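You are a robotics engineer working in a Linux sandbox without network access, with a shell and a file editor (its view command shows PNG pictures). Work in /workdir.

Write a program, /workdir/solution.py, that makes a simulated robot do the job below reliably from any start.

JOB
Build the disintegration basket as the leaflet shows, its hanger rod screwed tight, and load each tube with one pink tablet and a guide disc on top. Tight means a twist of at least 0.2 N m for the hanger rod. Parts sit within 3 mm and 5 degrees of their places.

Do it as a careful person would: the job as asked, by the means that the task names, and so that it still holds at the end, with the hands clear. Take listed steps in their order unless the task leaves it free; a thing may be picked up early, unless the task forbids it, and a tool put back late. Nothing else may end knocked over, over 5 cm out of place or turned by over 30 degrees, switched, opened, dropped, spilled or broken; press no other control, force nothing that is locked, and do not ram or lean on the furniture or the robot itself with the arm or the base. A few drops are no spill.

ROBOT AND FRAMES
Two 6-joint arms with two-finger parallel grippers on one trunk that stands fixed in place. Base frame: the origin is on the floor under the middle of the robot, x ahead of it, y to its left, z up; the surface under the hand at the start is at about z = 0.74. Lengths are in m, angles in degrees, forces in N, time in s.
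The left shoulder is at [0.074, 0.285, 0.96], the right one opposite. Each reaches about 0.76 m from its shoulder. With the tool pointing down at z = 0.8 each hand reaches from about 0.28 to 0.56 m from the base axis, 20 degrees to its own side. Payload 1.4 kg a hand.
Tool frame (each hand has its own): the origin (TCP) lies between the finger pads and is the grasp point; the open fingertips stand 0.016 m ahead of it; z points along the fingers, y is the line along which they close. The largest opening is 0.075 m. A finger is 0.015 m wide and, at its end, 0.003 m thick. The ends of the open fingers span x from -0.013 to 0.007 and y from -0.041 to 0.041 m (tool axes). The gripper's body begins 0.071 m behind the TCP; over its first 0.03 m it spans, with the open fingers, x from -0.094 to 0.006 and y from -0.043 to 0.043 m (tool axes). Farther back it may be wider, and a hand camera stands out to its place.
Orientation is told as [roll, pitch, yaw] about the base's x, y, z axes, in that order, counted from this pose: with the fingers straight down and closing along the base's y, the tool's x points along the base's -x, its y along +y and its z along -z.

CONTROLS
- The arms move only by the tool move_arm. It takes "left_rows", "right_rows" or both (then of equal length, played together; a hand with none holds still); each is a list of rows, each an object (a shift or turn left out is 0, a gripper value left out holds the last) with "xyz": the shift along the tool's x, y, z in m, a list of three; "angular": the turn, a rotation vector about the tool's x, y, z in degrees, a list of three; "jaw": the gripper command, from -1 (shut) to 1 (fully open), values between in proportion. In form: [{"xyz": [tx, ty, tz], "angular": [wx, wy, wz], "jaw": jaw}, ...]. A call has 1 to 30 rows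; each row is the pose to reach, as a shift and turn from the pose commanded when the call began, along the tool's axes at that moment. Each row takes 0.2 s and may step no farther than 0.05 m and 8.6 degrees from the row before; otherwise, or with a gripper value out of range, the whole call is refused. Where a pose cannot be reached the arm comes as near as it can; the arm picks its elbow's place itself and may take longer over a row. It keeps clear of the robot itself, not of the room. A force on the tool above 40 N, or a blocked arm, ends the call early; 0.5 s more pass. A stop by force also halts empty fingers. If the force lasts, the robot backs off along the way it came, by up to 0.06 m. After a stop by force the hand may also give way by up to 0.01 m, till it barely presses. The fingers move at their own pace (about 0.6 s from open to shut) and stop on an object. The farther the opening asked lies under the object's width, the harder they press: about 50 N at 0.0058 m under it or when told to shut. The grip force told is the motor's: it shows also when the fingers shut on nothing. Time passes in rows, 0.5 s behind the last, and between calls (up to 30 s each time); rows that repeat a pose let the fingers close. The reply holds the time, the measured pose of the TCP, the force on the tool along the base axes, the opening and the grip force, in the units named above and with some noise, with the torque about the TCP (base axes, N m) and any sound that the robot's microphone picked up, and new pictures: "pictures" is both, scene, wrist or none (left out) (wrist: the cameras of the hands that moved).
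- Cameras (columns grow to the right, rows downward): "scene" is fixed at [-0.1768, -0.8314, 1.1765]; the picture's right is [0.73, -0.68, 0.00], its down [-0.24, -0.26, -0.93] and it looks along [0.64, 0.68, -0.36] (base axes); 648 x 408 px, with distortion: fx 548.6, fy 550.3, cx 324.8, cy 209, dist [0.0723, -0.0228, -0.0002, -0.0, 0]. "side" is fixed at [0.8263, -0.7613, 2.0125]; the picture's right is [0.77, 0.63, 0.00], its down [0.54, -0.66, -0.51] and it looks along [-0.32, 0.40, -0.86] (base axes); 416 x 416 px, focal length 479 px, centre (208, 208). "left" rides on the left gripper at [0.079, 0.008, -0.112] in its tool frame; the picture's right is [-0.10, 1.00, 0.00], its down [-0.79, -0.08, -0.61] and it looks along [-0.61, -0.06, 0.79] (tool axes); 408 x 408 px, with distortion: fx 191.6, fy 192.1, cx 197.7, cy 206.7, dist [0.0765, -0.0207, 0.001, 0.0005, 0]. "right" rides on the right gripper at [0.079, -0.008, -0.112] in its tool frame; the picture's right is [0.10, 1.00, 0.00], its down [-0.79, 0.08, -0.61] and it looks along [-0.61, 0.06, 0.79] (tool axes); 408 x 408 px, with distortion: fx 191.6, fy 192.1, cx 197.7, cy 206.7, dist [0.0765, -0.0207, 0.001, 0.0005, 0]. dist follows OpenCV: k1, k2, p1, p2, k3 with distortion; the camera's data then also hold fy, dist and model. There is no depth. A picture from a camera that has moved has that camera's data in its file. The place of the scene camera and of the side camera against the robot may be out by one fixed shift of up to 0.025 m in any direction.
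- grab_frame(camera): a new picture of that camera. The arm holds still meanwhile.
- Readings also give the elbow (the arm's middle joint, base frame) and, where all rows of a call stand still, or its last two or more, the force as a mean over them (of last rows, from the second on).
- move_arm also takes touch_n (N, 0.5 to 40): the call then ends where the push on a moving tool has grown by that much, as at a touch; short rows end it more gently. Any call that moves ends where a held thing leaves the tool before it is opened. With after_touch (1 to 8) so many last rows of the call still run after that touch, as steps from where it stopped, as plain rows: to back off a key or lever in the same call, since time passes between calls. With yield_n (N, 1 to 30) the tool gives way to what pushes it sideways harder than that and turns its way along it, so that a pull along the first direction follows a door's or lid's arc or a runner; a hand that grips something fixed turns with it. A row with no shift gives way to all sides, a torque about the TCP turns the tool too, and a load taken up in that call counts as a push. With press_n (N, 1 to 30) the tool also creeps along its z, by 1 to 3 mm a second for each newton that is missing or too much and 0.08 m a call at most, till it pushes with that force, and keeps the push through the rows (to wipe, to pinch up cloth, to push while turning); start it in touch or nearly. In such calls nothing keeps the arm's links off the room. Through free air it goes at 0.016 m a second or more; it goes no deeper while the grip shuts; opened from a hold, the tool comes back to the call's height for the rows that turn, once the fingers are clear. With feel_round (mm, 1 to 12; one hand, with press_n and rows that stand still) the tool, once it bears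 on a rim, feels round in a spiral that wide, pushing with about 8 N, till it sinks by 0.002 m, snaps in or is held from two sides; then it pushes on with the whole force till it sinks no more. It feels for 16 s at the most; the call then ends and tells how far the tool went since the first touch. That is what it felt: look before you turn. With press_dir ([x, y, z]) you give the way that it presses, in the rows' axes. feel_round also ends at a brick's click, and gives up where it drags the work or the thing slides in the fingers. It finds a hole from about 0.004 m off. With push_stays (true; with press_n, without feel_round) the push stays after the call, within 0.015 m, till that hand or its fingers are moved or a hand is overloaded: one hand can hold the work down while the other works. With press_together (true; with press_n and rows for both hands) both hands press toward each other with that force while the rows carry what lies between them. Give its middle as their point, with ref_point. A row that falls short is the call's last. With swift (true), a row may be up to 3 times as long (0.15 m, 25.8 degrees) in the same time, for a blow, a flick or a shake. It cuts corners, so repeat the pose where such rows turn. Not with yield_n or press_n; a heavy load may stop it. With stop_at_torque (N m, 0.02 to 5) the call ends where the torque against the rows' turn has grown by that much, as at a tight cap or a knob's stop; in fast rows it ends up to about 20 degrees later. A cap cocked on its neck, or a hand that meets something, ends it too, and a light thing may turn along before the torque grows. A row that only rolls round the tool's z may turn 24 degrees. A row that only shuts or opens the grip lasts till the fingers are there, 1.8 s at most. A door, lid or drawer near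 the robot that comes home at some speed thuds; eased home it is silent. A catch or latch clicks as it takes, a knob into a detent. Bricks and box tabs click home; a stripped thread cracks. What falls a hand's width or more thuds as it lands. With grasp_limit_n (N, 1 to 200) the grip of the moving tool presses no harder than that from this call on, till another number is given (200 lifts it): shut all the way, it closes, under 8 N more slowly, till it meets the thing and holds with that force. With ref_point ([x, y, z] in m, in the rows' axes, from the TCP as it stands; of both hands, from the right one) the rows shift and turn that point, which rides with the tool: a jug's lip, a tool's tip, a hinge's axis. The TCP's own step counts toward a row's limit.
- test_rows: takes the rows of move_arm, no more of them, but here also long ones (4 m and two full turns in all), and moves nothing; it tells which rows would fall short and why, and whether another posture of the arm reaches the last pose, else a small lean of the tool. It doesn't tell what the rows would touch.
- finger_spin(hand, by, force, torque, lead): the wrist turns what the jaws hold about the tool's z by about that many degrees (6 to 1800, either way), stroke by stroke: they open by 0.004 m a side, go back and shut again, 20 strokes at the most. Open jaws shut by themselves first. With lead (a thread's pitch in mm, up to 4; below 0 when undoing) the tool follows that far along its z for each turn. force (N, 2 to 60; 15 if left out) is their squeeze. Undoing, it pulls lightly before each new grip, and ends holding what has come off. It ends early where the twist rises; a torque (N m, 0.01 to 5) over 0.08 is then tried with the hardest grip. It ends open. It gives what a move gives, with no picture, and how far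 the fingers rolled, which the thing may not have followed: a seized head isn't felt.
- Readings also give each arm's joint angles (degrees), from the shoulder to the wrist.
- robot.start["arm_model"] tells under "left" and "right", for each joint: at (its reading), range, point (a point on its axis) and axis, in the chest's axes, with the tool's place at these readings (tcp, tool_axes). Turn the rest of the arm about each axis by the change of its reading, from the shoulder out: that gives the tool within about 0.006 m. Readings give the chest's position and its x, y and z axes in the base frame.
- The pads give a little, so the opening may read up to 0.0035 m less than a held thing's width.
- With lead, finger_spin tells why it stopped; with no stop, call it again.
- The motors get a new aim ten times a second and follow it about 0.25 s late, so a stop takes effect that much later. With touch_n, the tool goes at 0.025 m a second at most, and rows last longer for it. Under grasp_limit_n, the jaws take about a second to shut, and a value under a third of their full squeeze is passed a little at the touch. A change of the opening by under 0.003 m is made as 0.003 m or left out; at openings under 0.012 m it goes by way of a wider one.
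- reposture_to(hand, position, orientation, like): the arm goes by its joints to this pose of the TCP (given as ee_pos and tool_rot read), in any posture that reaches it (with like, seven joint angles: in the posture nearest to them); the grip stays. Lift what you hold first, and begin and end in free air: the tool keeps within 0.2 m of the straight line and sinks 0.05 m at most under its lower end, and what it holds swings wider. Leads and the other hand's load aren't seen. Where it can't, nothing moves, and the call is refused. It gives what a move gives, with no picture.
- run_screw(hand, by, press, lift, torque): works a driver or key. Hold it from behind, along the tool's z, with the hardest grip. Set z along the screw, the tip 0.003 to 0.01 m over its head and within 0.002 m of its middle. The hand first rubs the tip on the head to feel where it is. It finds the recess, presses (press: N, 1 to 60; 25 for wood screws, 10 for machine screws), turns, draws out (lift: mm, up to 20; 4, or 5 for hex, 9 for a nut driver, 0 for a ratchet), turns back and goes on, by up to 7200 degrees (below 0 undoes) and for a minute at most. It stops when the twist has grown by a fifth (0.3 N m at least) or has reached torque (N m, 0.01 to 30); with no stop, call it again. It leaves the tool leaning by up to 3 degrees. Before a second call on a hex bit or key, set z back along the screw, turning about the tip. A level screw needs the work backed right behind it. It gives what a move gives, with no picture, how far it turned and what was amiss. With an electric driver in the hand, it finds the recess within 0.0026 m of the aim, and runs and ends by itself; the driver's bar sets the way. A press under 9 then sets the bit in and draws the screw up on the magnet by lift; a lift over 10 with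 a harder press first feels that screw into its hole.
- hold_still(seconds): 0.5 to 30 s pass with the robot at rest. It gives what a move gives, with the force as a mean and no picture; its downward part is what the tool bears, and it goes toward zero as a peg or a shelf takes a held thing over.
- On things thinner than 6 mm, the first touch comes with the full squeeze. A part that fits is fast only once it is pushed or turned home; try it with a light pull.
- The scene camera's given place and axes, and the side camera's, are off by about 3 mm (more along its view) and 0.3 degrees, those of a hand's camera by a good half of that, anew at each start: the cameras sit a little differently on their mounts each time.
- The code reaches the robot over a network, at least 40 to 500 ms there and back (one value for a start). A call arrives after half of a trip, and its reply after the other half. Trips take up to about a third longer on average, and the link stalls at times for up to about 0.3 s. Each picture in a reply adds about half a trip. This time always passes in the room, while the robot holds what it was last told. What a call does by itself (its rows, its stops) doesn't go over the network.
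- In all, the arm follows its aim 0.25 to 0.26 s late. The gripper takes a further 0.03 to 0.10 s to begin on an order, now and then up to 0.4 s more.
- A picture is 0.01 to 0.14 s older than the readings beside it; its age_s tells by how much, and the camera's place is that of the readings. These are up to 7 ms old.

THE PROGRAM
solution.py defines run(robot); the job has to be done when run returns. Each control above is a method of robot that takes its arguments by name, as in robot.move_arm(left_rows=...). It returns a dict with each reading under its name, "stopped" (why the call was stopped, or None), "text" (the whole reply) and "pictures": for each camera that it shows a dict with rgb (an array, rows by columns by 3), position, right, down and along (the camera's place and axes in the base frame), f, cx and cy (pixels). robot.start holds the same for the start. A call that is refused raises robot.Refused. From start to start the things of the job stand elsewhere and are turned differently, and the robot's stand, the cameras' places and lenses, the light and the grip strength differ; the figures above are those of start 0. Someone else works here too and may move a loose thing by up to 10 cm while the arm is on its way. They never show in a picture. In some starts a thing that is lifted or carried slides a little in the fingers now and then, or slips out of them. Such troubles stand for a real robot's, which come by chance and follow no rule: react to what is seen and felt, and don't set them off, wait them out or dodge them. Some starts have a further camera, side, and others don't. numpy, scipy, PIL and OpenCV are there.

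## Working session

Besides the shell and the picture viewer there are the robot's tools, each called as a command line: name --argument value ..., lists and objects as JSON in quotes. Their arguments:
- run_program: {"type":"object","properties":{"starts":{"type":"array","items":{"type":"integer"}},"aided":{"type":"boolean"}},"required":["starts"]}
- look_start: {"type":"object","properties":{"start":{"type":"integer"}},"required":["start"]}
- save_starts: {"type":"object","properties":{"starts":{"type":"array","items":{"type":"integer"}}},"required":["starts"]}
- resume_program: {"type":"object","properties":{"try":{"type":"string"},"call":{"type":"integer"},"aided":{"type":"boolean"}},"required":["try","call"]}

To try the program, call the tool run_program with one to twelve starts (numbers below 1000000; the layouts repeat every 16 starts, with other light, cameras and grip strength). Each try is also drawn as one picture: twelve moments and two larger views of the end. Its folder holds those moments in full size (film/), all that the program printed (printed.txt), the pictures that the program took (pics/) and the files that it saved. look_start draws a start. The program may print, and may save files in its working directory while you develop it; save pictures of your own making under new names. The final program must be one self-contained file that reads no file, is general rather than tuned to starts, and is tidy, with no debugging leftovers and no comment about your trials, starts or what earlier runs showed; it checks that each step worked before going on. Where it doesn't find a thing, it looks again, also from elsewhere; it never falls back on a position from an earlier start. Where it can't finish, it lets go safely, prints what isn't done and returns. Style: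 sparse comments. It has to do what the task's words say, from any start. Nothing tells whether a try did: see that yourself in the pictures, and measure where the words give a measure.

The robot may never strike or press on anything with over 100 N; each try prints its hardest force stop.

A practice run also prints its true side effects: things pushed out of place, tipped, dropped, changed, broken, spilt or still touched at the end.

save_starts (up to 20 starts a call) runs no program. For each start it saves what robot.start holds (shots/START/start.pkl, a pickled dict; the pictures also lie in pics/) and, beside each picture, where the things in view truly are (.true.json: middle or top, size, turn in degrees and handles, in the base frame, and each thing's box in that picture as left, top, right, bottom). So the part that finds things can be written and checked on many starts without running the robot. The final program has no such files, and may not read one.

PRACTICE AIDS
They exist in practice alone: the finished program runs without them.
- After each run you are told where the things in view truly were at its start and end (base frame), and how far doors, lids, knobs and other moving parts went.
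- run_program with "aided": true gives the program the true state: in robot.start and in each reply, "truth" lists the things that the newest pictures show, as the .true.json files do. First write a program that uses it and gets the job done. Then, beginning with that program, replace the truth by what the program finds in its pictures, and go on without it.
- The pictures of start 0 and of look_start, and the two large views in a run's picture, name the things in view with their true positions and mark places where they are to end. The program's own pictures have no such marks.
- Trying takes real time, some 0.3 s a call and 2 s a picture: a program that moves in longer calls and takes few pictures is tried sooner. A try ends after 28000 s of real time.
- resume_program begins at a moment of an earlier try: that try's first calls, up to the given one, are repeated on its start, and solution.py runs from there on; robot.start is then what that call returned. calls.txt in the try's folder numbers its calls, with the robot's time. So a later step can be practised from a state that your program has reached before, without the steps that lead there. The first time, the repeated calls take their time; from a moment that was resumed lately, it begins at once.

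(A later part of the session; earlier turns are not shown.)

```bash
cd /workdir && cat src/p9_job.py
```

```text
# ---------------------------------------------------------------- the job

SEATS = {TUBE: at(HOLES) @ shift(z=TUBE_LEN / 2 - POCKET_DEPTH),
         LID: shift(z=np.array([LID_TOP])),
         ROD: shift(z=np.array([HUB_TOP + 4 * MM])),
         TABLET: at(HOLES) @ shift(z=LID_TOP + 8 * MM),
         DISC: at(HOLES) @ shift(z=LID_TOP + DISC_THICK / 2)}
RISE = {TUBE: 0.09, LID: 0.025, ROD: 0.1, TABLET: 0.04, DISC: 0.045}
SEAT_GAPE = 6 * MM
MOST_STROKES, MOST_WIPES, MOST_SETBACKS = 30, 8, 16
TIGHT_READING = 0.36  # N m, with up to 0.1 of joint friction in it


class Job(Hands):
    def __init__(self, robot):
        super().__init__(robot)
        self.empty = {kind: list(range(len(seats))) for kind, seats in SEATS.items()}
        self.tight = False

    @property
    def wanted(self):
        return {kind: len(seats) for kind, seats in self.empty.items()}

    def seat(self, kind, k, solids):
        pose = self.base @ SEATS[kind][k]
        return Goal(kind, pose, solids, RISE[kind], SEAT_GAPE, failures=self.failures_of(kind, pose[:3, 3]))

    def order_pockets(self):
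        """Leaves those pockets till last that can be reached between their neighbours."""
        left, order = list(self.empty[TUBE]), []
        while left:
            def cost(k):
                others = [solid for j in left if j != k for solid in TUBE.solids(self.base @ SEATS[TUBE][j])]
                return min(self.seat(TUBE, k, self.fixed + others).table(arm)[0].min() for arm in self.arms)
            order.insert(0, min(left, key=cost))
            left.remove(order[0])
        self.empty[TUBE] = order

    @staticmethod
    def displacement(view, shape, pose, room, name, least=0.35):
        """How something shows displaced from where the calibration has it."""
        fit = Fit([view], shape, pose, room)
        print('  ' + name, round(fit.quality, 2), fit.count, (fit.place - pose[:3, 3]) * 1e3, untwist(fit.pose @ inv(pose))[3:] / DEG)  #D
        if fit.quality < least:
            raise Setback(f'the {name} is not in its place')
        return fit.pose @ inv(pose)

    def see_base(self, view):
        return self.displacement(view, lambda eye: base_shape(eye, HOLES[self.empty[TUBE]]), self.base, slack(2, 2, 0.3, 0.3), 'lower plate')

    def see_lid(self, view):
        return self.displacement(view, lid_shape, self.base @ SEATS[LID][0], slack(2, 1, 0.3, 1), 'top plate', 0.15)

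    def start(self, thing):
        kind = thing.kind
        return Goal(kind, thing.pose, self.solids(thing), kind.lift, GAPE, 2, self.failures_of(kind, thing.place))

    def rests(self, start):
        return rests_for(start.kind, free_spots(self.arms, start.solids, self.base), start.solids)

    def is_wedged(self, thing):
        """Whether a tablet is too near a wall to lie flat."""
        walls = [solid for solid in self.fixed if solid.pose[2, 3] + solid.half[2] > thing.place[2]]
        return thing.kind is TABLET and any(solid.distance(thing.place) < TABLET_R + 0.5 * MM for solid in walls)

    def fetch(self, thing, rather_drag):
        """Brings a thing to a better place, by dragging it or in an unusual grip. Tells whether there was a way."""
        start = self.start(thing)
        drag = self.plan_drag(thing, start.solids)
        leg = None if drag and rather_drag else odd_leg(self.arms, start, self.rests(start), np.random.default_rng(len(self.failures)))
        print('FETCH', thing.kind.name, thing.place * 1e3, leg and (leg.arm.side, round(float(leg.cost), 1), round(np.arccos(-leg.pick[2, 2]) / DEG), round(np.arccos(-leg.place[2, 2]) / DEG)), 'call', self.robot.n)  #D
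        if leg:
            self.pick(thing, leg)
            self.set_down(leg)
        elif drag:
            self.drag(thing, *drag)
            self.look_round(self.wanted)
        return bool(leg or drag)

    def next_in_lee(self):
        """A thing that had better be taken before the basket stands in the way."""
        for thing in self.loose[::-1]:
            if thing.in_lee is None:
                parts = (TUBE,) if thing.kind in (TUBE, LID) else (TUBE, LID, ROD)
                basket = [solid for kind in parts for seat in SEATS[kind] for solid in kind.solids(self.base @ seat)]
                thing.in_lee = thing.kind is not ROD and self.awkwardness(thing.kind, thing.pose, self.fixed + self.fences + basket) > 14
            if thing.in_lee and thing.merit > 0.35 and self.failures_of(thing.kind, thing.place) < 2:
                return thing

    def fit_next(self, kind):
        """Takes the handiest thing of a kind to a seat, or as far as one grip allows."""
        things = [thing for thing in self.loose if thing.kind is kind]
        urgent = self.next_in_lee() if kind is TUBE else None
        if urgent and urgent.kind is not TUBE:
            self.failures.append((urgent.kind, urgent.place))
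            return self.fetch(urgent, False)
        if not things:
            self.failures.append((None, np.zeros(3)))
            raise Setback(f'no {kind.name} is in sight')
        solids = self.solids()
        seats = {self.seat(kind, k, solids): k for k in self.empty[kind][:1 if kind is TUBE else 6]}
        failures = {thing: self.failures_of(kind, thing.place) for thing in things}
        starts = {self.start(thing): thing for thing in ([urgent] if urgent else things)}
        start, end = min(itertools.product(starts, seats),
                         key=lambda pair: (min(best_leg(self.arms, *pair).cost, 30) + 5 * max(failures[starts[pair[0]]] - 1, 0)
                                           + 30 * (starts[pair[0]].merit < 0.35)))
        thing = starts[start]
        self.failures.append((kind, thing.place))
        leg = first_leg(self.arms, start, end, self.rests(start))
        print(kind.name.upper(), seats[end], thing.place * 1e3, leg and (leg.arm.side, round(float(leg.cost), 1), leg.end is end, round(np.arccos(-leg.pick[2, 2]) / DEG), round(np.arccos(-leg.place[2, 2]) / DEG)), 'call', self.robot.n)  #D
        if leg is None or failures[thing] == 3 or (self.is_wedged(thing) and failures[thing] < 2):
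            if self.fetch(thing, failures[thing] % 3 < 2):
                return
            if leg is None:
                raise Setback(f'the {kind.name} cannot be reached')
        self.pick(thing, leg)
        if leg.end is not end:
            return self.set_down(leg)
        self.failures[-1] = kind, end.pose[:3, 3]
        {TUBE: self.seat_tube, LID: self.seat_lid, ROD: self.seat_rod, TABLET: self.drop_tablet, DISC: self.drop_disc}[kind](leg)
        if kind in (TUBE, LID, ROD):
            thing.pose = end.pose
            self.fitted.append(thing)
        elif not self.holds(kind, seats[end]):
            raise Setback(f'the {kind.name} has missed its tube')
        self.failures.pop()
        self.empty[kind].remove(seats[end])

    def set_down(self, leg):
        arm = leg.arm
        tool = self.line_up(leg, self.bring(leg), lambda view: np.eye(4), shift(z=5.5 * MM))
        arm.push(tool, arm.pressing(2 * MM) @ shift(z=-2 * MM) @ tool)
        thing = self.let_go(arm, GAPE)
        thing.pose, thing.in_lee = self.on_support(leg.end.pose, thing.kind, 0.012), False
        self.loose.append(thing)

    def seat_tube(self, leg):
        arm = leg.arm
        self.enter(leg, self.see_base, POCKET_DEPTH, POCKET_DEPTH)
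        self.let_go(arm, SEAT_GAPE)
        self.robot.tag = 'out'  #D
        self.displacement(arm.look(), rim_shape, leg.end.pose, slack(1.5, 1, 0.01, 0.01), 'tube')

    def seat_lid(self, leg):
        arm = leg.arm
        self.enter(leg, self.see_base, RECESS_DEPTH, RECESS_DEPTH)
        lid = self.let_go(arm, GAPE)
        self.robot.tag = 'out'  #D
        fit = Fit([arm.look()], lid_shape, leg.end.pose, slack(3, 3, 2, 3))
        off = untwist(inv(leg.end.pose) @ fit.pose)
        print('  seated', round(fit.quality, 2), off / ([MM] * 3 + [DEG] * 3))  #D
        if fit.quality < 0.35 or abs(off[:3]).max() > 3 * MM or norm(off[3:5]) > 2 * DEG or abs(off[5]) > 5 * DEG:
            lid.pose = fit.pose
            self.loose.append(lid)
            raise Setback('the top plate is not seated')

    def seat_rod(self, leg):
        """Once the hub guides the rod, it is held lightly, so that it follows the bore and does not bind."""
        arm = leg.arm
        tool = self.enter(leg, self.see_lid, ROD_LEN - 4 * MM, 8 * MM)
        arm.jaws(0, grasp_limit_n=10)
        height = arm.miss(tool)[2]
        arm.sink(shift(z=height) @ tool, np.linspace(0, height, 9)[1:], 7 * MM)
        print('  stud', arm.miss(tool)[:3] * 1e3, arm.reply[arm.side + '_finger_force'])  #D
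        self.let_go(arm, GAPE, 0.03)
        self.robot.tag = 'out'  #D
        self.displacement(arm.look(), rod_shape, leg.end.pose, slack(1, 3, 0.3, 0.01), 'rod', 0.2)

    def plan_stroke(self):
        """The arm and the grips, about the knob's underside, of the best quarter turn clockwise."""
        knob = Goal(ROD, at(self.base[:3, 3]) @ shift(z=HUB_TOP), self.solids(self.fitted[-1]), 0.04, GAPE)
        strokes = []
        for arm, lean in itertools.product(self.arms, range(10, 55, 5)):
            grips = rot(Z, np.arange(150, -150, -5) * DEG) @ grip(lean, 10.5 * MM)
            costs = knob.judge(arm, knob.pose @ grips) + lean / 30
            strokes += [(costs[k:k + 19].max(), arm, grips[k:k + 19]) for k in range(len(grips) - 18)]
        cost, arm, grips = min(strokes, key=lambda stroke: stroke[0])
        if cost == np.inf:
            raise Setback('the knob cannot be turned')
        return arm, grips

    def tighten(self):
        """Turns the knob in quarter turns, and slowly once it resists, until the twist is well over what is asked."""
        arm, grips = self.plan_stroke()
        knob = self.base[:3, 3] + [0, 0, HUB_TOP]
        self.robot.tag = 'knob'  #D
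        view = self.go(arm, arm.solve(shift(z=0.04) @ at(knob) @ grips[0]), ROD.width + GAPE, look=True)
        tools = at(carry(self.see_lid(view), knob[None])[0]) @ grips
        arm.descend(tools[0], (0.02, 0.008, 0.003))
        for stroke in range(MOST_STROKES):
            arm.creep(shift(z=MM) @ tools[0])
            arm.jaws(0, 4, grasp_limit_n=40)
            reached = 0
            if self.grips(arm, ROD):
                arm.glide(shift(z=-2 * MM) @ tools[1:], pace=0.035, stop_at_torque=0.25)
                reached = norm(untwist(inv(tools) @ arm.tool)[:, 3:]).argmin()
                while reached < len(tools) - 1 and not self.tight:
                    reached += 1
                    arm.glide(tools[[reached]])
                    self.tight = arm.reply[arm.side + '_torque'][2] > TIGHT_READING
                    print('  snug', reached, arm.reply[arm.side + '_torque'])  #D
            print('STROKE', stroke, reached, arm.opening, arm.reply[arm.side + '_torque'])  #D
            arm.jaws(ROD.width + GAPE)
            if self.tight or not reached:
                break
            arm.glide(tools[reached::-1], pace=0.035)
        arm.take_lead()
        arm.rise(0.04)
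        if not self.tight:
            raise Setback('the rod did not come tight')

    def drop_tablet(self, leg):
        arm = leg.arm
        self.line_up(leg, self.bring(leg), self.see_lid, np.eye(4), 1.5 * MM)
        self.let_go(arm, SEAT_GAPE, 0.025)

    def drop_disc(self, leg):
        """Stirs the disc lightly on the mouth of its hole, which is hardly wider, until it sinks in."""
        arm, pose = leg.arm, self.bring(leg)
        for deep_enough in (2.7 * MM, 2 * MM, 1.5 * MM):
            tool = self.line_up(leg, pose, self.see_lid, shift(z=4 * MM))
            arm.push(tool, shift(z=-2 * MM) @ tool)
            print('  touch', arm.miss(tool)[:3] * 1e3)  #D
            press = arm.pressing(3 * MM)
            for _ in range(3):
                arm.stir(press @ tool, np.linspace(1, 2.5, 16) * MM)
                miss = arm.miss(tool)[:3]
                print('  stir1', miss * 1e3)  #D
                if miss[2] < -0.7 * MM:
                    break
                press = at(miss * [-1, -1, 0]) @ press
            arm.stir(press @ shift(z=-3.5 * MM) @ tool, np.linspace(2, 1, 12) * MM)
            print('  stir2', arm.miss(tool)[:3] * 1e3)  #D
            self.robot.tag = 'in'; arm.look()  #D
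            if arm.miss(tool)[2] < -deep_enough:
                break
            arm.rise(0.012)
        else:
            raise Setback('the disc does not go in')
        self.let_go(arm, SEAT_GAPE, 0.025)

    def over_hole(self, hole, height, sight_cost):
        """The arm and the pose that best hold shut fingertips this high over a hole."""
        goal = Goal(DISC, hole @ shift(z=-DISC_THICK / 2), self.solids(), 0.035 - height, -DISC.width, sight_cost)
        grips = np.array([tip_grip(lean, DISC_THICK / 2 + height) for lean in LEANS])
        options = [(cost + lean / 20 + 2 * (arm is not self.active), arm, tool)
                   for arm in self.arms for cost, tool, lean in zip(*goal.options(arm, grips), LEANS)]
        cost, arm, tool = min(options, key=lambda option: option[0])
        if cost == np.inf:
            raise Setback('a hole cannot be reached')
        return arm, tool

    def stuck_disc(self, hole):
        """Looks into a hole. Returns the pose of a disc that sticks in it, or None if the green of the tube shows."""
        arm, tool = self.over_hole(hole, 0.03, 8)
        self.robot.tag = 'check'  #D
        view = self.go(arm, arm.solve(tool), 0, look=True)
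        seen = self.see_lid(view) @ hole

        def tint(*radii):
            points = np.vstack([circle((0, 0, 0), radius * MM, 24, view.eye)[0] for radius in radii])
            red, green, _ = sample(view.colour, view.pixel(carry(seen, points))).T
            return np.median(1 - red / (green + 0.01))

        disc, clearness = match_bores(view, seen @ shift(z=-1.5 * MM), np.diag(slack(0.7, 1, 14, 0.01)))
        print('  hole', round(tint(2, 4, 6) - tint(14.5), 3), round(clearness, 2), round(np.arccos(disc[2, 2]) / DEG), (disc - seen)[:3, 3] * 1e3, [(t['centre'][2], t['tilt']) for t in arm.reply.get('truth', []) if 'disc' in t['name'] and norm(t['centre'][:2] - hole[:2, 3]) < 0.018])  #D
        if tint(2, 4, 6) - tint(14.5) < 0.06 or (clearness > 0.15 and disc[2, 2] > np.cos(40 * DEG)):
            return hole @ inv(seen) @ disc

    def wipe(self, hole, disc):
        """Strokes a disc that has stuck in the mouth of its hole toward its high side, so that it drops."""
        arm, tool = self.over_hole(hole, 4 * MM, 0)
        self.robot.tag = 'wipe'  #D
        view = self.go(arm, arm.solve(shift(z=0.03) @ tool), 0, look=True)
        uphill = -unit(disc[:3, 2] * [1, 1, 0])
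        top = carry(disc, BORES[:1])[0] - hole[:3, 3]
        start = self.see_lid(view) @ at(top + 3 * MM * uphill) @ shift(z=-4 * MM) @ tool
        arm.descend(start, (0.015, 0.009, 0.006))
        arm.push(*[at(way * MM * uphill) @ shift(z=-3 * MM) @ start for way in range(0, 13, 1)])
        print('  wipe', arm.miss(start)[:3] * 1e3, uphill)  #D
        arm.rise(0.02)

    def look_down(self, hole):
        """Takes a camera straight over a tube. Returns the kind of part that lies uppermost at its bottom, if any."""
        random = np.random.default_rng(len(self.failures))
        height, spin, aside, nod = random.uniform([0.09, -np.pi, -0.5, -0.6], [0.2, np.pi, 0.5, -0.3], (8000, 4)).T
        cameras = hole @ shift(z=height) @ rot(X, np.pi) @ rot(Z, spin) @ rot(Y, aside) @ rot(X, nod)
        options = []
        for arm in self.arms:
            joints = arm.solve(cameras @ inv(arm.mount), 5 * DEG)
            costs = norm(joints - arm.joints) + 10 * height + stretch_cost(joints) + 3 * (arm is not self.active)
            best = np.argsort(costs)[:min(400, np.isfinite(costs).sum())]
            gaps = np.maximum(self.room(arm, joints[best], self.solids(), 0), 1e-4)
            options += [(costs[k] + 0.1 / gap, arm, joints[k]) for k, gap in zip(best, gaps) if gap > 0.015]
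        if not options:
            raise Setback('a tube cannot be looked into')
        _, arm, joints = min(options, key=lambda option: option[0])
        self.robot.tag = 'down'  #D
        view = self.go(arm, joints, 0, look=True)
        tablet_top = self.see_lid(view) @ hole @ shift(z=TABLET_THICK - POCKET_DEPTH - LID_TOP)
        u, v = grid(*[np.arange(-10, 11) * MM] * 2)
        bottom = carry(tablet_top, np.c_[u, v, 0 * u][np.hypot(u, v) <= 10 * MM])
        pink = np.quantile(sample(view.pink / (view.grey + 0.05), view.pixel(bottom)), 0.88)
        clearness = match_bores(view, tablet_top @ shift(z=DISC_THICK / 2), np.diag(slack(1, 2, 3, 0.01)))[1]
        print('  DOWN', round(pink, 2), round(clearness, 2), (view.eye - hole[:3, 3]) * 1e3, [(t['name'][-6:], t['centre'][2]) for t in arm.reply.get('truth', []) if t['name'][-4:] in ('disc', 'blet') and norm(t['centre'][:2] - hole[:2, 3]) < 0.018])  #D
        return TABLET if pink > 0.25 else DISC if clearness > 0.2 else None

    def holds(self, kind, k):
        """Whether a tube holds its tablet, or its disc; a disc that sticks in the mouth is freed."""
        hole = self.base @ shift(z=LID_TOP) @ at(HOLES[k])
        for _ in range(MOST_WIPES):
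            uppermost = self.look_down(hole)
            if uppermost or kind is TABLET:
                return uppermost is kind
            disc = self.stuck_disc(hole)
            if disc is None:
                return True
            self.wipe(hole, disc)
        raise Setback('a disc sticks in its hole')

    @property
    def kind(self):
        """The kind of part whose turn it is."""
        return next((kind for kind in SEATS if self.empty[kind] or (kind is ROD and not self.tight)), None)

    def empty_hand(self):
        """Draws the working hand back, and sets down what it still holds."""
        arm = self.active
        if arm is None:
            return
        if arm.held and not self.grips(arm, arm.held.kind):
            arm.held = None
        with suppress(Setback):
            arm.rise(0.09 if arm.held and arm.held.kind is ROD else 0.03)
        if arm.held:
            solids = self.solids()
            rests = rests_for(arm.held.kind, free_spots(self.arms, solids, self.base), solids)
            options = [(*rest.options(arm, inv(arm.hold)[None]), rest) for rest in rests]
            _, tools, rest = min(options, key=lambda option: option[0][0])
            self.set_down(SimpleNamespace(arm=arm, place=tools[0], end=rest))

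    def set_up(self):
        for arm in self.arms:
            arm.travel([arm.station(*PARK)], opening=0)
        self.look_round(self.wanted, self.calibrate(self.survey(SURVEY)))
        self.order_pockets()

    def recover(self):
        """Finds out anew where things are; a missing tablet or disc may have fallen into a tube."""
        self.empty_hand()
        self.look_round(self.wanted)
        kind = self.kind
        if kind in (TABLET, DISC):
            missing = self.in_sight(kind) < len(self.empty[kind])
            for k in list(self.empty[kind]):
                if (missing or self.failures_of(kind, (self.base @ SEATS[kind][k])[:3, 3])) and self.holds(kind, k):
                    self.empty[kind].remove(k)

    def work(self):
        if self.base is None:
            self.set_up()
        setbacks, upset = 0, False
        while self.kind and setbacks < MOST_SETBACKS:
            self.robot.dump(self)  #D
            try:
                if upset:
                    self.recover()
                elif self.empty[self.kind]:
                    self.fit_next(self.kind)
                else:
                    self.tighten()
                upset = False
            except (Setback, self.robot.Refused) as setback:
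                print('SETBACK', setback, 'call', self.robot.n)  #D
                setbacks, upset = setbacks + 1, True

    def finish(self):
        with suppress(Setback, self.robot.Refused):
            self.empty_hand()
        with suppress(Setback, self.robot.Refused):
            if self.active:
                self.park()

    def undone(self):
        tasks = [f'{count} x {kind.name} to be put in' for kind, count in self.wanted.items() if count]
        return tasks + ['the rod to be screwed tight'] * (not self.tight)
```

```bash
cd /workdir && cat src/p3_arm.py src/p4_calib.py src/p5_find.py
```

```text
# ---------------------------------------------------------------- moving

RUN_UP = np.array([0.8, 0, 0, 0, 0.8, 0.8]) * DEG
SWING_PLAY = 0.3 * DEG
STIFFNESS = np.array([80, 80, 80, 40, 10, 10])
MOST_LEAD = np.repeat([16 * MM, 4 * DEG], 3)


def straight(start, end, step):
    """Poses along a straight line, without its start."""
    move = untwist(inv(start) @ end)
    count = int(max(norm(move[:3]) / step, norm(move[3:]) / (170 * DEG * step))) + 1
    return start @ twist(move * np.linspace(0, 1, count + 1)[1:, None])


class Arm:
    """An arm whose true joint angles are its readings plus offsets that the camera finds."""

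    def __init__(self, robot, side):
        self.robot, self.side = robot, side
        self.outward = 1 if side == 'left' else -1
        self.told_root = np.array(robot.start['chest position']) + [0.06, 0.3 * self.outward, 0]
        self.root, self.offset, self.mount = at(self.told_root), np.zeros(6), CAMERA_MOUNT[side]
        self.reading, self.slack = np.zeros(6), 0.
        self.take(robot.start)
        self.aim, self.lead = self.reading, np.zeros(6)
        self.hold, self.held = None, None
        self.bench_colour = np.ones(3, np.float32)

    def take(self, reply):
        self.reply = reply
        roll, pitch, yaw = np.array(reply[self.side + '_tool_rot']) * DEG
        read = at(reply[self.side + '_ee_pos'] - self.told_root) @ rot(Z, yaw) @ rot(Y, pitch) @ rot(X, roll) @ DOWN
        before, self.reading = self.reading, inverse(read)
        if np.isnan(self.reading).any():
            self.reading[1:4] = np.array(reply[self.side + '_joint angles'])[[1, 3, 4]] * DEG
        self.slack = np.clip(self.slack + self.reading[0] - before[0], 0, SWING_PLAY)
        self.opening = reply[self.side + '_width']

    def to_true(self, reading):
        return reading + self.offset + sag(reading)

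    def to_reading(self, q):
        return q - self.offset - sag(q - self.offset)

    @property
    def joints(self):
        return self.to_true(self.reading) - [self.slack, 0, 0, 0, 0, 0]

    @property
    def tool(self):
        return self.pose(self.joints)

    def pose(self, q):
        return self.root @ forward(q)

    def solve(self, T, margin=3 * DEG):
        """True joint angles for tool poses, NaN where out of reach."""
        q = inverse(inv(self.root) @ T)
        read = self.to_reading(q)
        fine = ((read > JOINT_LOW + margin) & (read < JOINT_HIGH - margin)).all(-1) & (read[..., 2] > ELBOW_BEND + margin)
        return np.where(fine[..., None], q, np.nan)

    def reaches(self, T, margin=3 * DEG):
        return ~np.isnan(self.solve(T, margin)[..., 0])

    def station(self, swing, radius, height, lean):
        """The joint angles that hold the hand at this radius from the arm's root, swung inward by so many degrees."""
        foot = at(self.root[:3, 3] * [1, 1, 0]) @ rot(Z, -self.outward * swing * DEG)
        return self.solve(foot @ shift(radius, 0, height) @ facing(0, lean * DEG))

    def play(self, aims, opening=None, pace=0.04, look=False, **options):
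        """Runs through joint aims, at least one row each. A stop is left in self.stopped."""
        path = [self.aim]
        for q in aims:
            fine = forward(np.linspace(path[-1], q, 13))
            steps = untwist(inv(fine[:-1]) @ fine[1:])
            count = int(12 * max(norm(steps[:, :3]).max() / pace, norm(steps[:, 3:]).max() / (190 * DEG * pace))) + 1
            path += list(np.linspace(path[-1], q, count + 1)[1:])
        jaw = {} if opening is None else {'jaw': float(np.clip(2 * opening / MAX_OPENING - 1, -1, 1))}
        for first in range(1, len(path), 20):
            part = np.array(path[first:first + 20])
            moves = untwist(inv(forward(self.aim)) @ forward(part))
            rows = [{'xyz': m[:3].tolist(), 'angular': (m[3:] / DEG).tolist(), **jaw} for m in moves]
            if look and first + 20 >= len(path):
                options['pictures'] = 'wrist'
            self.take(self.robot.move_arm(**{self.side + '_rows': rows}, **options))
            self.stopped = self.reply['stopped'] or next((key for key in self.reply if 'out of reach' in key), None)
            self.aim = self.reading if self.stopped else part[-1]
            if self.stopped:
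                break

    def look(self):
        pictures = self.reply.get('pictures') or {}
        if self.side not in pictures:
            pictures = self.robot.grab_frame(camera=self.side)['pictures']
        return View(self, pictures[self.side])

    def travel(self, waypoints, **options):
        """Goes through true joint angles. The joints that bear no weight end from one side, so that their play lies alike."""
        *aims, goal = self.to_reading(np.array(waypoints))
        ending = [goal + RUN_UP] * 2 + [goal + RUN_UP / 2, goal, goal]
        self.play(aims + ending, **options)
        miss = untwist(inv(forward(goal)) @ forward(self.reading))
        if (norm(miss[:3]) > 12 * MM or norm(miss[3:]) > 2.5 * DEG) and not self.stopped:
            self.aim = self.reading  # a stop has left the motors with another aim than was sent
            self.play(ending, **options)
        self.slack = 0.
        self.take_lead()

    def take_lead(self):
        """Aims ahead from now on by what the hand now falls short."""
        self.lead = -self.miss(self.pose(self.to_true(self.aim)))
        self.lead[3:] *= norm(self.lead[3:]) > 0.7 * DEG

    @property
    def load(self):
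        """Balls round what the hand holds, in the tool's frame."""
        return np.pad(carry(self.hold, self.held.kind.balls[:, :3]), ((0, 0), (0, 1))) if self.held else np.zeros((0, 4))

    def foot(self, tool):
        """The foot of what the hand holds, or else the TCP, for a tool pose."""
        return (tool @ self.hold @ shift(z=self.held.kind.bottom) if self.held else tool)[..., :3, 3]

    def miss(self, tool):
        """How far the foot is shifted, and the hand turned, from where this tool pose has them."""
        return np.r_[self.foot(self.tool) - self.foot(tool), untwist(self.tool @ inv(tool))[3:]]

    def glide(self, tools, pace=0.012, **options):
        """Goes straight through near poses, aiming ahead by what friction and load held back in the last free moves."""
        feet = self.foot(tools)
        ends = [self.pose(self.to_true(self.aim)), *(at(feet) @ twist(self.lead) @ at(-feet) @ tools)]
        path = self.to_reading(self.solve(np.vstack([straight(a, b, 0.85 * pace) for a, b in zip(ends, ends[1:])]), -2 * DEG))
        if np.isnan(path).any():
            raise Setback('out of reach')
        self.play([*path, path[-1]], pace=pace, **options)
        print('   glide', self.miss(tools[-1]) / ([MM] * 3 + [DEG] * 3), 'lead', self.lead / ([MM] * 3 + [DEG] * 3), round(self.slack / DEG, 2), self.reply[self.side + '_wrist_force'], self.stopped or '')  #D

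    def push(self, *tools):
        """A short move that may be in touch with something."""
        self.glide(np.array(tools))
        self.check()

    def check(self):
        if self.stopped:
            raise Setback(f'the {self.side} arm was stopped: {self.stopped}')

    def creep(self, *tools):
        """A short move through free air, which teaches how far to aim ahead."""
        self.push(*tools)
        miss = self.miss(tools[-1])
        swing = np.cross([0, 0, 1], self.tool[:3, 3] - self.root[:3, 3])
        aside = miss[:3] @ unit(swing)
        play = (SWING_PLAY * (aside < 0) - self.slack) * (abs(aside) > 0.4 * MM)
        step = np.r_[play * swing - miss[:3], -miss[3:] * (norm(miss[3:]) > 0.7 * DEG)]
        self.lead = np.clip(self.lead + 0.75 * step, -MOST_LEAD, MOST_LEAD)

    def settle(self, tool, within=0.6 * MM, tries=8, height_within=2 * MM):
        """Comes down to a pose again and again until it is met; friction then acts as in the descent that follows."""
        for _ in range(tries):
            miss = self.miss(tool)
            if norm(miss[:2]) < within and abs(miss[2]) < height_within:
                return
            self.creep(*shift(z=np.array([11, 7, 4, 2, 0.8, 0]) * MM) @ tool)

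    def pressing(self, depth):
        """The shift of the aim that makes the soft joints press straight down."""
        q = self.joints
        motion = (self.foot(self.pose(q + 1e-5 * np.eye(6))) - self.foot(self.pose(q))) * 1e5
        give = motion.T @ (motion[:, 2] / STIFFNESS)
        return at(-depth * give / give[2])

    def sink(self, tool, depths, most):
        """Goes down under a pose by steps, until it is held up by more than most; it then presses and does not slide."""
        held_up = 0.
        for step, depth in zip(np.diff(depths, prepend=0), depths):
            held_up = (held_up + min(step, 3 * MM)) * (held_up > 1.2 * MM)
            self.push(self.pressing(held_up) @ shift(z=held_up - depth) @ tool)
            held_up = self.miss(tool)[2] + depth
            if held_up > most:
                break

    def stir(self, tool, radii):
        """Circles round a pose, an eighth of a turn for each radius, and ends in the middle."""
        self.push(*[rot(Z, k * 45 * DEG) @ shift(radius) @ rot(Z, -k * 45 * DEG) @ tool for k, radius in enumerate(radii)], tool)

    def descend(self, tool, heights):
        for height in heights:
            self.creep(shift(z=height) @ tool)

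    def rise(self, height):
        self.push(shift(z=height + 4 * MM) @ self.tool)

    def jaws(self, opening, rows=3, **options):
        self.play([self.aim] * rows, opening, **options)


# ---------------------------------------------------------------- the stand and the arms' calibration

def match_plate(image, cell, hole_radius, scale=1.):
    """Best match of a white plate with six holes in a plan view: score, row, column and turn."""
    half = int(0.058 * scale / cell)
    x, y = np.mgrid[-half:half + 1, -half:half + 1] * cell / scale
    best = (-1, 0, 0, 0)
    for turn in np.arange(-30, 30, 6) * DEG:
        template = np.hypot(x, y) < PLATE_R
        for hole in carry(rot(Z, turn), HOLES):
            template &= np.hypot(x - hole[0], y - hole[1]) > hole_radius
        scores = cv2.matchTemplate(image, template.astype(np.float32), cv2.TM_CCOEFF_NORMED)
        _, score, _, (column, row) = cv2.minMaxLoc(scores)
        best = max(best, (score, row + half, column + half, turn))
    return best


def spot_base(view):
    """Finds the lower plate on its teal stand in a picture whose pose may be several degrees out."""
    teal = is_teal(view.rgb) & (view.open_sky > 0)
    count, _, stats, centres = cv2.connectedComponentsWithStats(teal.astype(np.uint8))
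    if count < 2 or stats[1:, 4].max() < 200:
        return None
    middle = view.at_height(centres[1 + stats[1:, 4].argmax()], PLATE_Z - 0.01)
    steps = np.arange(-0.12, 0.12, 0.002)
    image = view.plan(view.rgb[..., 0], middle[0] + steps, middle[1] + steps, PLATE_Z)[0]
    (score, row, column, turn), scale = max((match_plate(image, 0.002, 13.5 * MM, s), s) for s in (0.84, 0.92, 1, 1.09, 1.19))
    if score < 0.55:
        return None
    place = view.eye + ([middle[0] + steps[row], middle[1] + steps[column], PLATE_Z] - view.eye) / scale
    rough = Fit([view], base_shape, at(place) @ rot(Z, turn), slack(20, 20, 5, 5), (4, 3, 2))
    fits = [Fit([view], base_shape, rough.pose @ rot(Z, k * 60 * DEG), slack(20, 20, 8, 8), (2, 1.5)) for k in (-1, 0, 1)]
    best = max(fits, key=lambda fit: fit.count)
    return best if best.quality > 0.6 and best.count > 110 else None


class Calibration:
    """The errors of both arms and the pose of the base, from sightings of the base."""

    # per arm: pose of the root, joint offsets, pose of the camera on its mount
    PRIOR = np.r_[slack(8, 3, 0.5, 0.01), np.array([0.6, 0.5, 0.5, 2.5, 1.5, 3]) * DEG, slack(1.5, 1.5, 0.2, 0.2)]
    WOBBLE = np.diag(slack(0.3, 0.3, 0.08, 0.08)) ** 2

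    def __init__(self, arms):
        self.arms, self.sightings = arms, []
        self.x = None

    @staticmethod
    def base_pose(x):
        return shift(x[0], x[1], PLATE_Z) @ rot(Z, x[2])

    @property
    def base(self):
        return self.base_pose(self.x)

    def add(self, view, fit):
        turn = bearing(fit.pose[:3, 0])
        if self.x is None:
            self.x = np.r_[fit.place[:2], wrap(turn, np.pi), np.zeros(36)]
        seen, spread = inv(view.pose) @ fit.pose, fit.spread
        if abs(wrap(turn - self.x[2])) > np.pi / 2:
            half_turn = np.array([-1, -1, 1] * 2)
            seen, spread = seen @ rot(Z, np.pi), spread * np.outer(half_turn, half_turn)
        self.sightings.append((self.arms.index(view.arm), view.reading, seen, inv(np.linalg.cholesky(spread + self.WOBBLE))))

    def errors(self, x):
        e = x[3:].reshape(2, 18) * self.PRIOR
        roots = at([arm.told_root for arm in self.arms]) @ twist(e[:, :6])
        return roots, e[:, 6:12], np.array([CAMERA_MOUNT[arm.side] for arm in self.arms]) @ twist(e[:, 12:])

    def solve(self):
        which, readings, seen, whiten = map(np.array, zip(*self.sightings))

        def misses(x):
            roots, offsets, mounts = self.errors(x)
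            cameras = roots[which] @ forward(readings + sag(readings) + offsets[which]) @ mounts[which]
            miss = np.einsum('nij,nj->ni', whiten, untwist(inv(cameras @ seen) @ self.base_pose(x)))
            return np.r_[(miss / (1 + (norm(miss)[:, None] / 5) ** 2) ** 0.3).ravel(), x[3:]]

        result = least_squares(misses, self.x, x_scale=[0.005, 0.005, 0.01] + [1] * 36, max_nfev=60)
        self.x, self.misses = result.x, result.fun[:6 * len(which)].reshape(-1, 6)
        for arm, *errors in zip(self.arms, *self.errors(self.x)):
            arm.root, arm.offset, arm.mount = errors


# ---------------------------------------------------------------- finding things

def balance_colours(views, base):
    """Takes the colour of the bench round the stand as each camera's grey."""
    u, v = grid(np.arange(-0.1, 0.12, 0.01), np.arange(-0.4, 0.4, 0.01))
    points = carry(base, np.c_[u, v, 0 * u + TABLE - PLATE_Z])
    for arm in {view.arm for view in views}:
        own = [view for view in views if view.arm is arm]
        colours = np.vstack([sample(view.rgb, view.pixel(points))[view.shows(points)] for view in own])
        dull = np.ptp(colours, axis=1) < 0.35 * colours.max(1)
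        arm.bench_colour = np.median(colours[dull], 0)
    for view in views:
        for channel in ('colour', 'grey', 'green', 'pink'):
            vars(view).pop(channel, None)


def ring_of(inner, outer, cell):
    half = int(outer / cell)
    radius = np.hypot(*np.mgrid[-half:half + 1, -half:half + 1]) * cell
    return ((radius >= inner) & (radius <= outer)).astype(np.float32)


class Plan:
    """Plan views of a part of the bench, fused from several pictures."""

    CELL = 2 * MM

    def __init__(self, views, frame, near, far, half_width):
        self.views, self.frame = views, frame @ shift(near, -half_width, -frame[2, 3])
        self.shape = int((far - near) / self.CELL), int(2 * half_width / self.CELL)
        self.middle, self.pixels = frame[:3, 3], {}

    def point(self, row, column, z):
        return (self.frame @ shift(row * self.CELL, column * self.CELL, z))[..., :3, 3]

    def cell(self, points):
        return carry(inv(self.frame), np.atleast_2d(points))[..., :2] / self.CELL

    def fuse(self, channel, z):
        """The median of the pictures at a height, of a channel or a function of the view; NaN where none shows it."""
        if z not in self.pixels:
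            cells = np.dstack([*np.indices(self.shape) * self.CELL, np.full(self.shape, z)])
            points = carry(self.frame, cells).astype(np.float32)
            self.pixels[z] = []
            for view in self.views:
                uv = view.pixel(points).astype(np.float32)
                shown = (sample(view.open_sky, uv, cv2.INTER_NEAREST) > 0) & (norm(points - view.eye) < 0.66)
                self.pixels[z].append((uv, shown))
        images = [channel(view) if callable(channel) else getattr(view, channel) for view in self.views]
        stack = np.array([np.where(shown, sample(image, uv), np.nan) for image, (uv, shown) in zip(images, self.pixels[z])])
        stack.sort(0)
        count = (~np.isnan(stack)).sum(0, keepdims=True)
        return sum(np.take_along_axis(stack, k, 0)[0] for k in (np.maximum(count - 1, 0) // 2, count // 2)) / 2

    def peaks(self, score, least, apart):
        score = np.nan_to_num(score, nan=-9)
        rows, columns = np.nonzero((score == ndimage.maximum_filter(score, int(2 * apart / self.CELL) + 1)) & (score > least))
        return sorted(zip(score[rows, columns], rows, columns), reverse=True)

    def rectangles(self, image, length, width, turns, most=1, band=0.012):
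        """Poses on the bench where a rectangle stands out most above its border."""
        half = int((np.hypot(length, width) / 2 + band) / self.CELL)
        u, v = np.mgrid[-half:half + 1, -half:half + 1] * self.CELL
        scores = []
        for turn in turns:
            along, across = u * np.cos(turn) + v * np.sin(turn), v * np.cos(turn) - u * np.sin(turn)
            out = np.maximum(abs(along) - length / 2, abs(across) - width / 2)
            inside, border = (out < 0) & (out > -2 * band), (out > 0) & (out < band)
            scores.append(cv2.filter2D(image, -1, np.float32(inside / inside.sum() - border / border.sum())))
        scores = np.array(scores)
        return [at(self.point(row, column, TABLE)) @ rot(Z, bearing(self.frame[:3, 0]) + turns[scores[:, row, column].argmax()])
                for _, row, column in self.peaks(scores.max(0), 0.03, 0.03)[:most]]

    def patches(self, mask, least):
        """Rectangles (pose, length, width) round the parts of a mask that are wider than least, the largest first."""
        mask = cv2.morphologyEx(mask.astype(np.uint8), cv2.MORPH_OPEN, ring_of(0, least / 2, self.CELL).astype(np.uint8))
        contours = cv2.findContours(mask, cv2.RETR_EXTERNAL, cv2.CHAIN_APPROX_NONE)[0]
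        for contour in sorted(contours, key=cv2.contourArea, reverse=True):
            (row, column), size, turn = cv2.minAreaRect(contour[..., ::-1].copy())
            yield (at(self.point(row, column, TABLE)) @ rot(Z, bearing(self.frame[:3, 0]) + turn * DEG),
                   *(np.array(size) + 1) * self.CELL)

    def mean_over(self, image, inner, outer):
        """The mean over a ring round each cell."""
        ring = ring_of(inner, outer, self.CELL)
        return cv2.filter2D(image, -1, ring / ring.sum())


def lying(place, direction):
    return at(place) @ rot(Z, direction) @ rot(Y, np.pi / 2)


def best_views(views, place, most=6):
    return sorted((view for view in views if view.shows(place)[0]), key=lambda view: norm(view.eye - place))[:most]


def find_tubes(plan):
    layers = [np.nan_to_num(plan.fuse('green', TABLE + z)) for z in (0.013, 0.04, 0.066)]
    upright = np.minimum.reduce([plan.mean_over(layer, 0, 9 * MM) for layer in layers])
    top = np.nan_to_num(plan.fuse('grey', TABLE + TUBE_LEN), nan=1)
    rim = plan.mean_over(top, 10.5 * MM, 13.5 * MM) - np.maximum(plan.mean_over(top, 5 * MM, 8 * MM), plan.mean_over(top, 16 * MM, 19 * MM))
    peaks = plan.peaks(upright, 0.018, 0.015)[:20] + plan.peaks(rim * (upright > 0.02), 0.04, 0.015)[:10]
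    guesses = [(at(plan.point(row, column, TABLE + TUBE_LEN / 2 + 2 * MM)), slack(15, 4, 0.5, 0.01)) for _, row, column in peaks]
    low = plan.mean_over(layers[0], 0, 7 * MM)
    turns = np.arange(0, 180, 10) * DEG

    def moved(along, across, turn):
        row, column = carry(rot(Z, turn), np.array([[along, across, 0]]))[0, :2] / plan.CELL
        return cv2.warpAffine(low, np.array([[1, 0, -column], [0, 1, -row]]), low.shape[::-1])

    flat = np.array([np.minimum.reduce([moved(along, 0, turn) for along in (-0.029, -0.01, 0.01, 0.029)])
                     - sum(np.maximum(moved(0, across, turn), 0) for across in (-0.024, 0.024)) / 2 for turn in turns])
    for _, row, column in plan.peaks(flat.max(0), 0.018, 0.02)[:12]:
        direction = bearing(plan.frame[:3, 0]) + turns[flat[:, row, column].argmax()]
        guesses.append((lying(plan.point(row, column, TABLE + TUBE_R), direction), np.array([2, 10, 10, 140, 30, 0.1]) * MM))
    return [Fit(best_views(plan.views, guess[:3, 3]), tube_shape, guess, room, (6, 4, 3, 2, 1.5))
            for guess, room in guesses if best_views(plan.views, guess[:3, 3])]


def find_tablets(plan):
    pink = np.fmax.reduce([plan.fuse('pink', TABLE + z) for z in (0.004, 0.011, 0.018)])
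    pink = np.nan_to_num(pink)
    score = plan.mean_over(pink, 0, 4 * MM) - plan.mean_over(np.maximum(pink, 0), 14 * MM, 18 * MM)
    fits = []
    for _, row, column in plan.peaks(score, 0.1, 0.008)[:20]:
        place = plan.point(row, column, TABLE + 0.006)
        if best_views(plan.views, place):
            fits.append(Fit(best_views(plan.views, place), tablet_shape, at(place), slack(10, 6, 1, 0.01), (5, 3, 2, 1.5)))
    return fits


def find_discs(plan):
    fits = []
    for z in (TABLE + 0.0235, TABLE + DISC_THICK):
        grey = np.nan_to_num(plan.fuse('grey', z), nan=1)
        brightest = cv2.dilate(plan.mean_over(grey, 0, 3 * MM), ring_of(20 * MM, 23 * MM, plan.CELL).astype(np.uint8))
        for _, row, column in plan.peaks(plan.mean_over(grey, 0, 9 * MM) - brightest, 0.15, 0.012)[:14]:
            place = plan.point(row, column, z - DISC_THICK / 2)
            if best_views(plan.views, place):
                fits.append(Fit(best_views(plan.views, place), disc_shape, at(place), slack(6, 1.5, 0.5, 0.01), (3, 2, 1.5)))
    return fits


def find_lid(plan):
    fits = []
    grey = np.nan_to_num(plan.fuse('grey', TABLE + LID_THICK), nan=1)
    places = plan.point(*np.indices(plan.shape), TABLE)
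    grey[norm((places - plan.middle)[..., :2]) < 0.065] = 0.7
    for _ in range(3):
        _, row, column, turn = match_plate(grey, plan.CELL, 11 * MM)
        guess = at(plan.point(row, column, TABLE + LID_THICK)) @ rot(Z, bearing(plan.frame[:3, 0]) + turn)
        grey[norm((places - guess[:3, 3])[..., :2]) < PLATE_R] = 0.7
        if best_views(plan.views, guess[:3, 3]):
            fits.append(Fit(best_views(plan.views, guess[:3, 3]), lid_shape, guess, slack(6, 2, 1, 6)))
    return fits


def find_disc_rack(plan, discs):
    """The dark rack under the row of discs."""
    dark = -np.clip(np.nan_to_num(plan.fuse('grey', TABLE + 0.004), nan=1), 0.5, 1.05)
    guesses = plan.rectangles(dark, *DISC_RACK[:2], np.arange(0, 180, 3) * DEG, 3)
    if len(discs) > 1:
        a, b = max(itertools.combinations(discs, 2), key=lambda pair: norm(pair[0] - pair[1]))
        guesses += [at([*(a + b)[:2] / 2, TABLE]) @ rot(Z, bearing(a - b)) @ shift(y=side * RAIL_OFFSET) for side in (-1, 1)]
    fits = [Fit(best_views(plan.views, guess[:3, 3]), box_shape(DISC_RACK), guess @ shift(z=DISC_RACK[2] / 2), slack(4, 1, 0.1, 3), (3, 2, 1.5))
            for guess in guesses if best_views(plan.views, guess[:3, 3])]
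    best = max(fits, key=lambda fit: fit.quality + 0.1 * sum(norm(disc - fit.place) < 0.13 for disc in discs), default=None)
    return best and at([*best.place[:2], TABLE]) @ rot(Z, bearing(best.pose[:3, 0]))


def find_leaflet_foot(plan):
    """The middle of the leaflet's lower edge, with x pointing behind it."""
    grey = np.clip(np.nan_to_num(plan.fuse('grey', TABLE + 0.003), nan=1), 0.9, 1.5)
    grey[:int(plan.cell(plan.middle)[0, 0] + 0.06 / plan.CELL)] = 1
    u, v = np.mgrid[-110:111, -110:111] * plan.CELL
    best = (0, 0, 0, 0)
    for turn in np.arange(-30, 30.1, 1.5) * DEG:
        behind, along = u * np.cos(turn) + v * np.sin(turn), v * np.cos(turn) - u * np.sin(turn)
        step = np.sign(behind) * (abs(behind) < 0.012) * (abs(along) < 0.21)
        _, score, _, (column, row) = cv2.minMaxLoc(cv2.filter2D(grey, -1, np.float32(step / abs(step).sum())))
        best = max(best, (score, row, column, turn))
    return at(plan.point(best[1], best[2], TABLE)) @ rot(Z, bearing(plan.frame[:3, 0]) + best[3]) if best[0] > 0.06 else None


def find_holder(plan):
    top = np.nan_to_num(plan.fuse('grey', TABLE + HOLDER[2]), nan=1)
    foot = np.nan_to_num(plan.fuse('grey', TABLE + 0.004), nan=1)
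    grey = np.clip(np.maximum(top, foot), 0.5, 1.1)
    block = plan.mean_over(grey, 0.05, 0.065) - plan.mean_over(grey, 0, 0.026)
    hole = np.minimum(plan.mean_over(top, 0.011, 0.02), 0.85) - plan.mean_over(top, 0, 0.005)
    away = norm((plan.point(*np.indices(plan.shape), TABLE) - plan.middle)[..., :2])
    fits = []
    for _, row, column in plan.peaks((np.minimum(hole, 0.4 * block) + 0.2 * hole) * (away > 0.1) * (away < 0.45), 0.02, 0.015)[:16]:
        guess = at(plan.point(row, column, TABLE + HOLDER[2] / 2))
        views = best_views(plan.views, guess[:3, 3], 5)
        fits += [Fit(views, box_shape(HOLDER), guess @ rot(Z, turn), slack(4, 1, 0.1, 10), (3, 2, 1.5))
                 for turn in np.arange(0, 90, 15) * DEG if views]
    return fits
```

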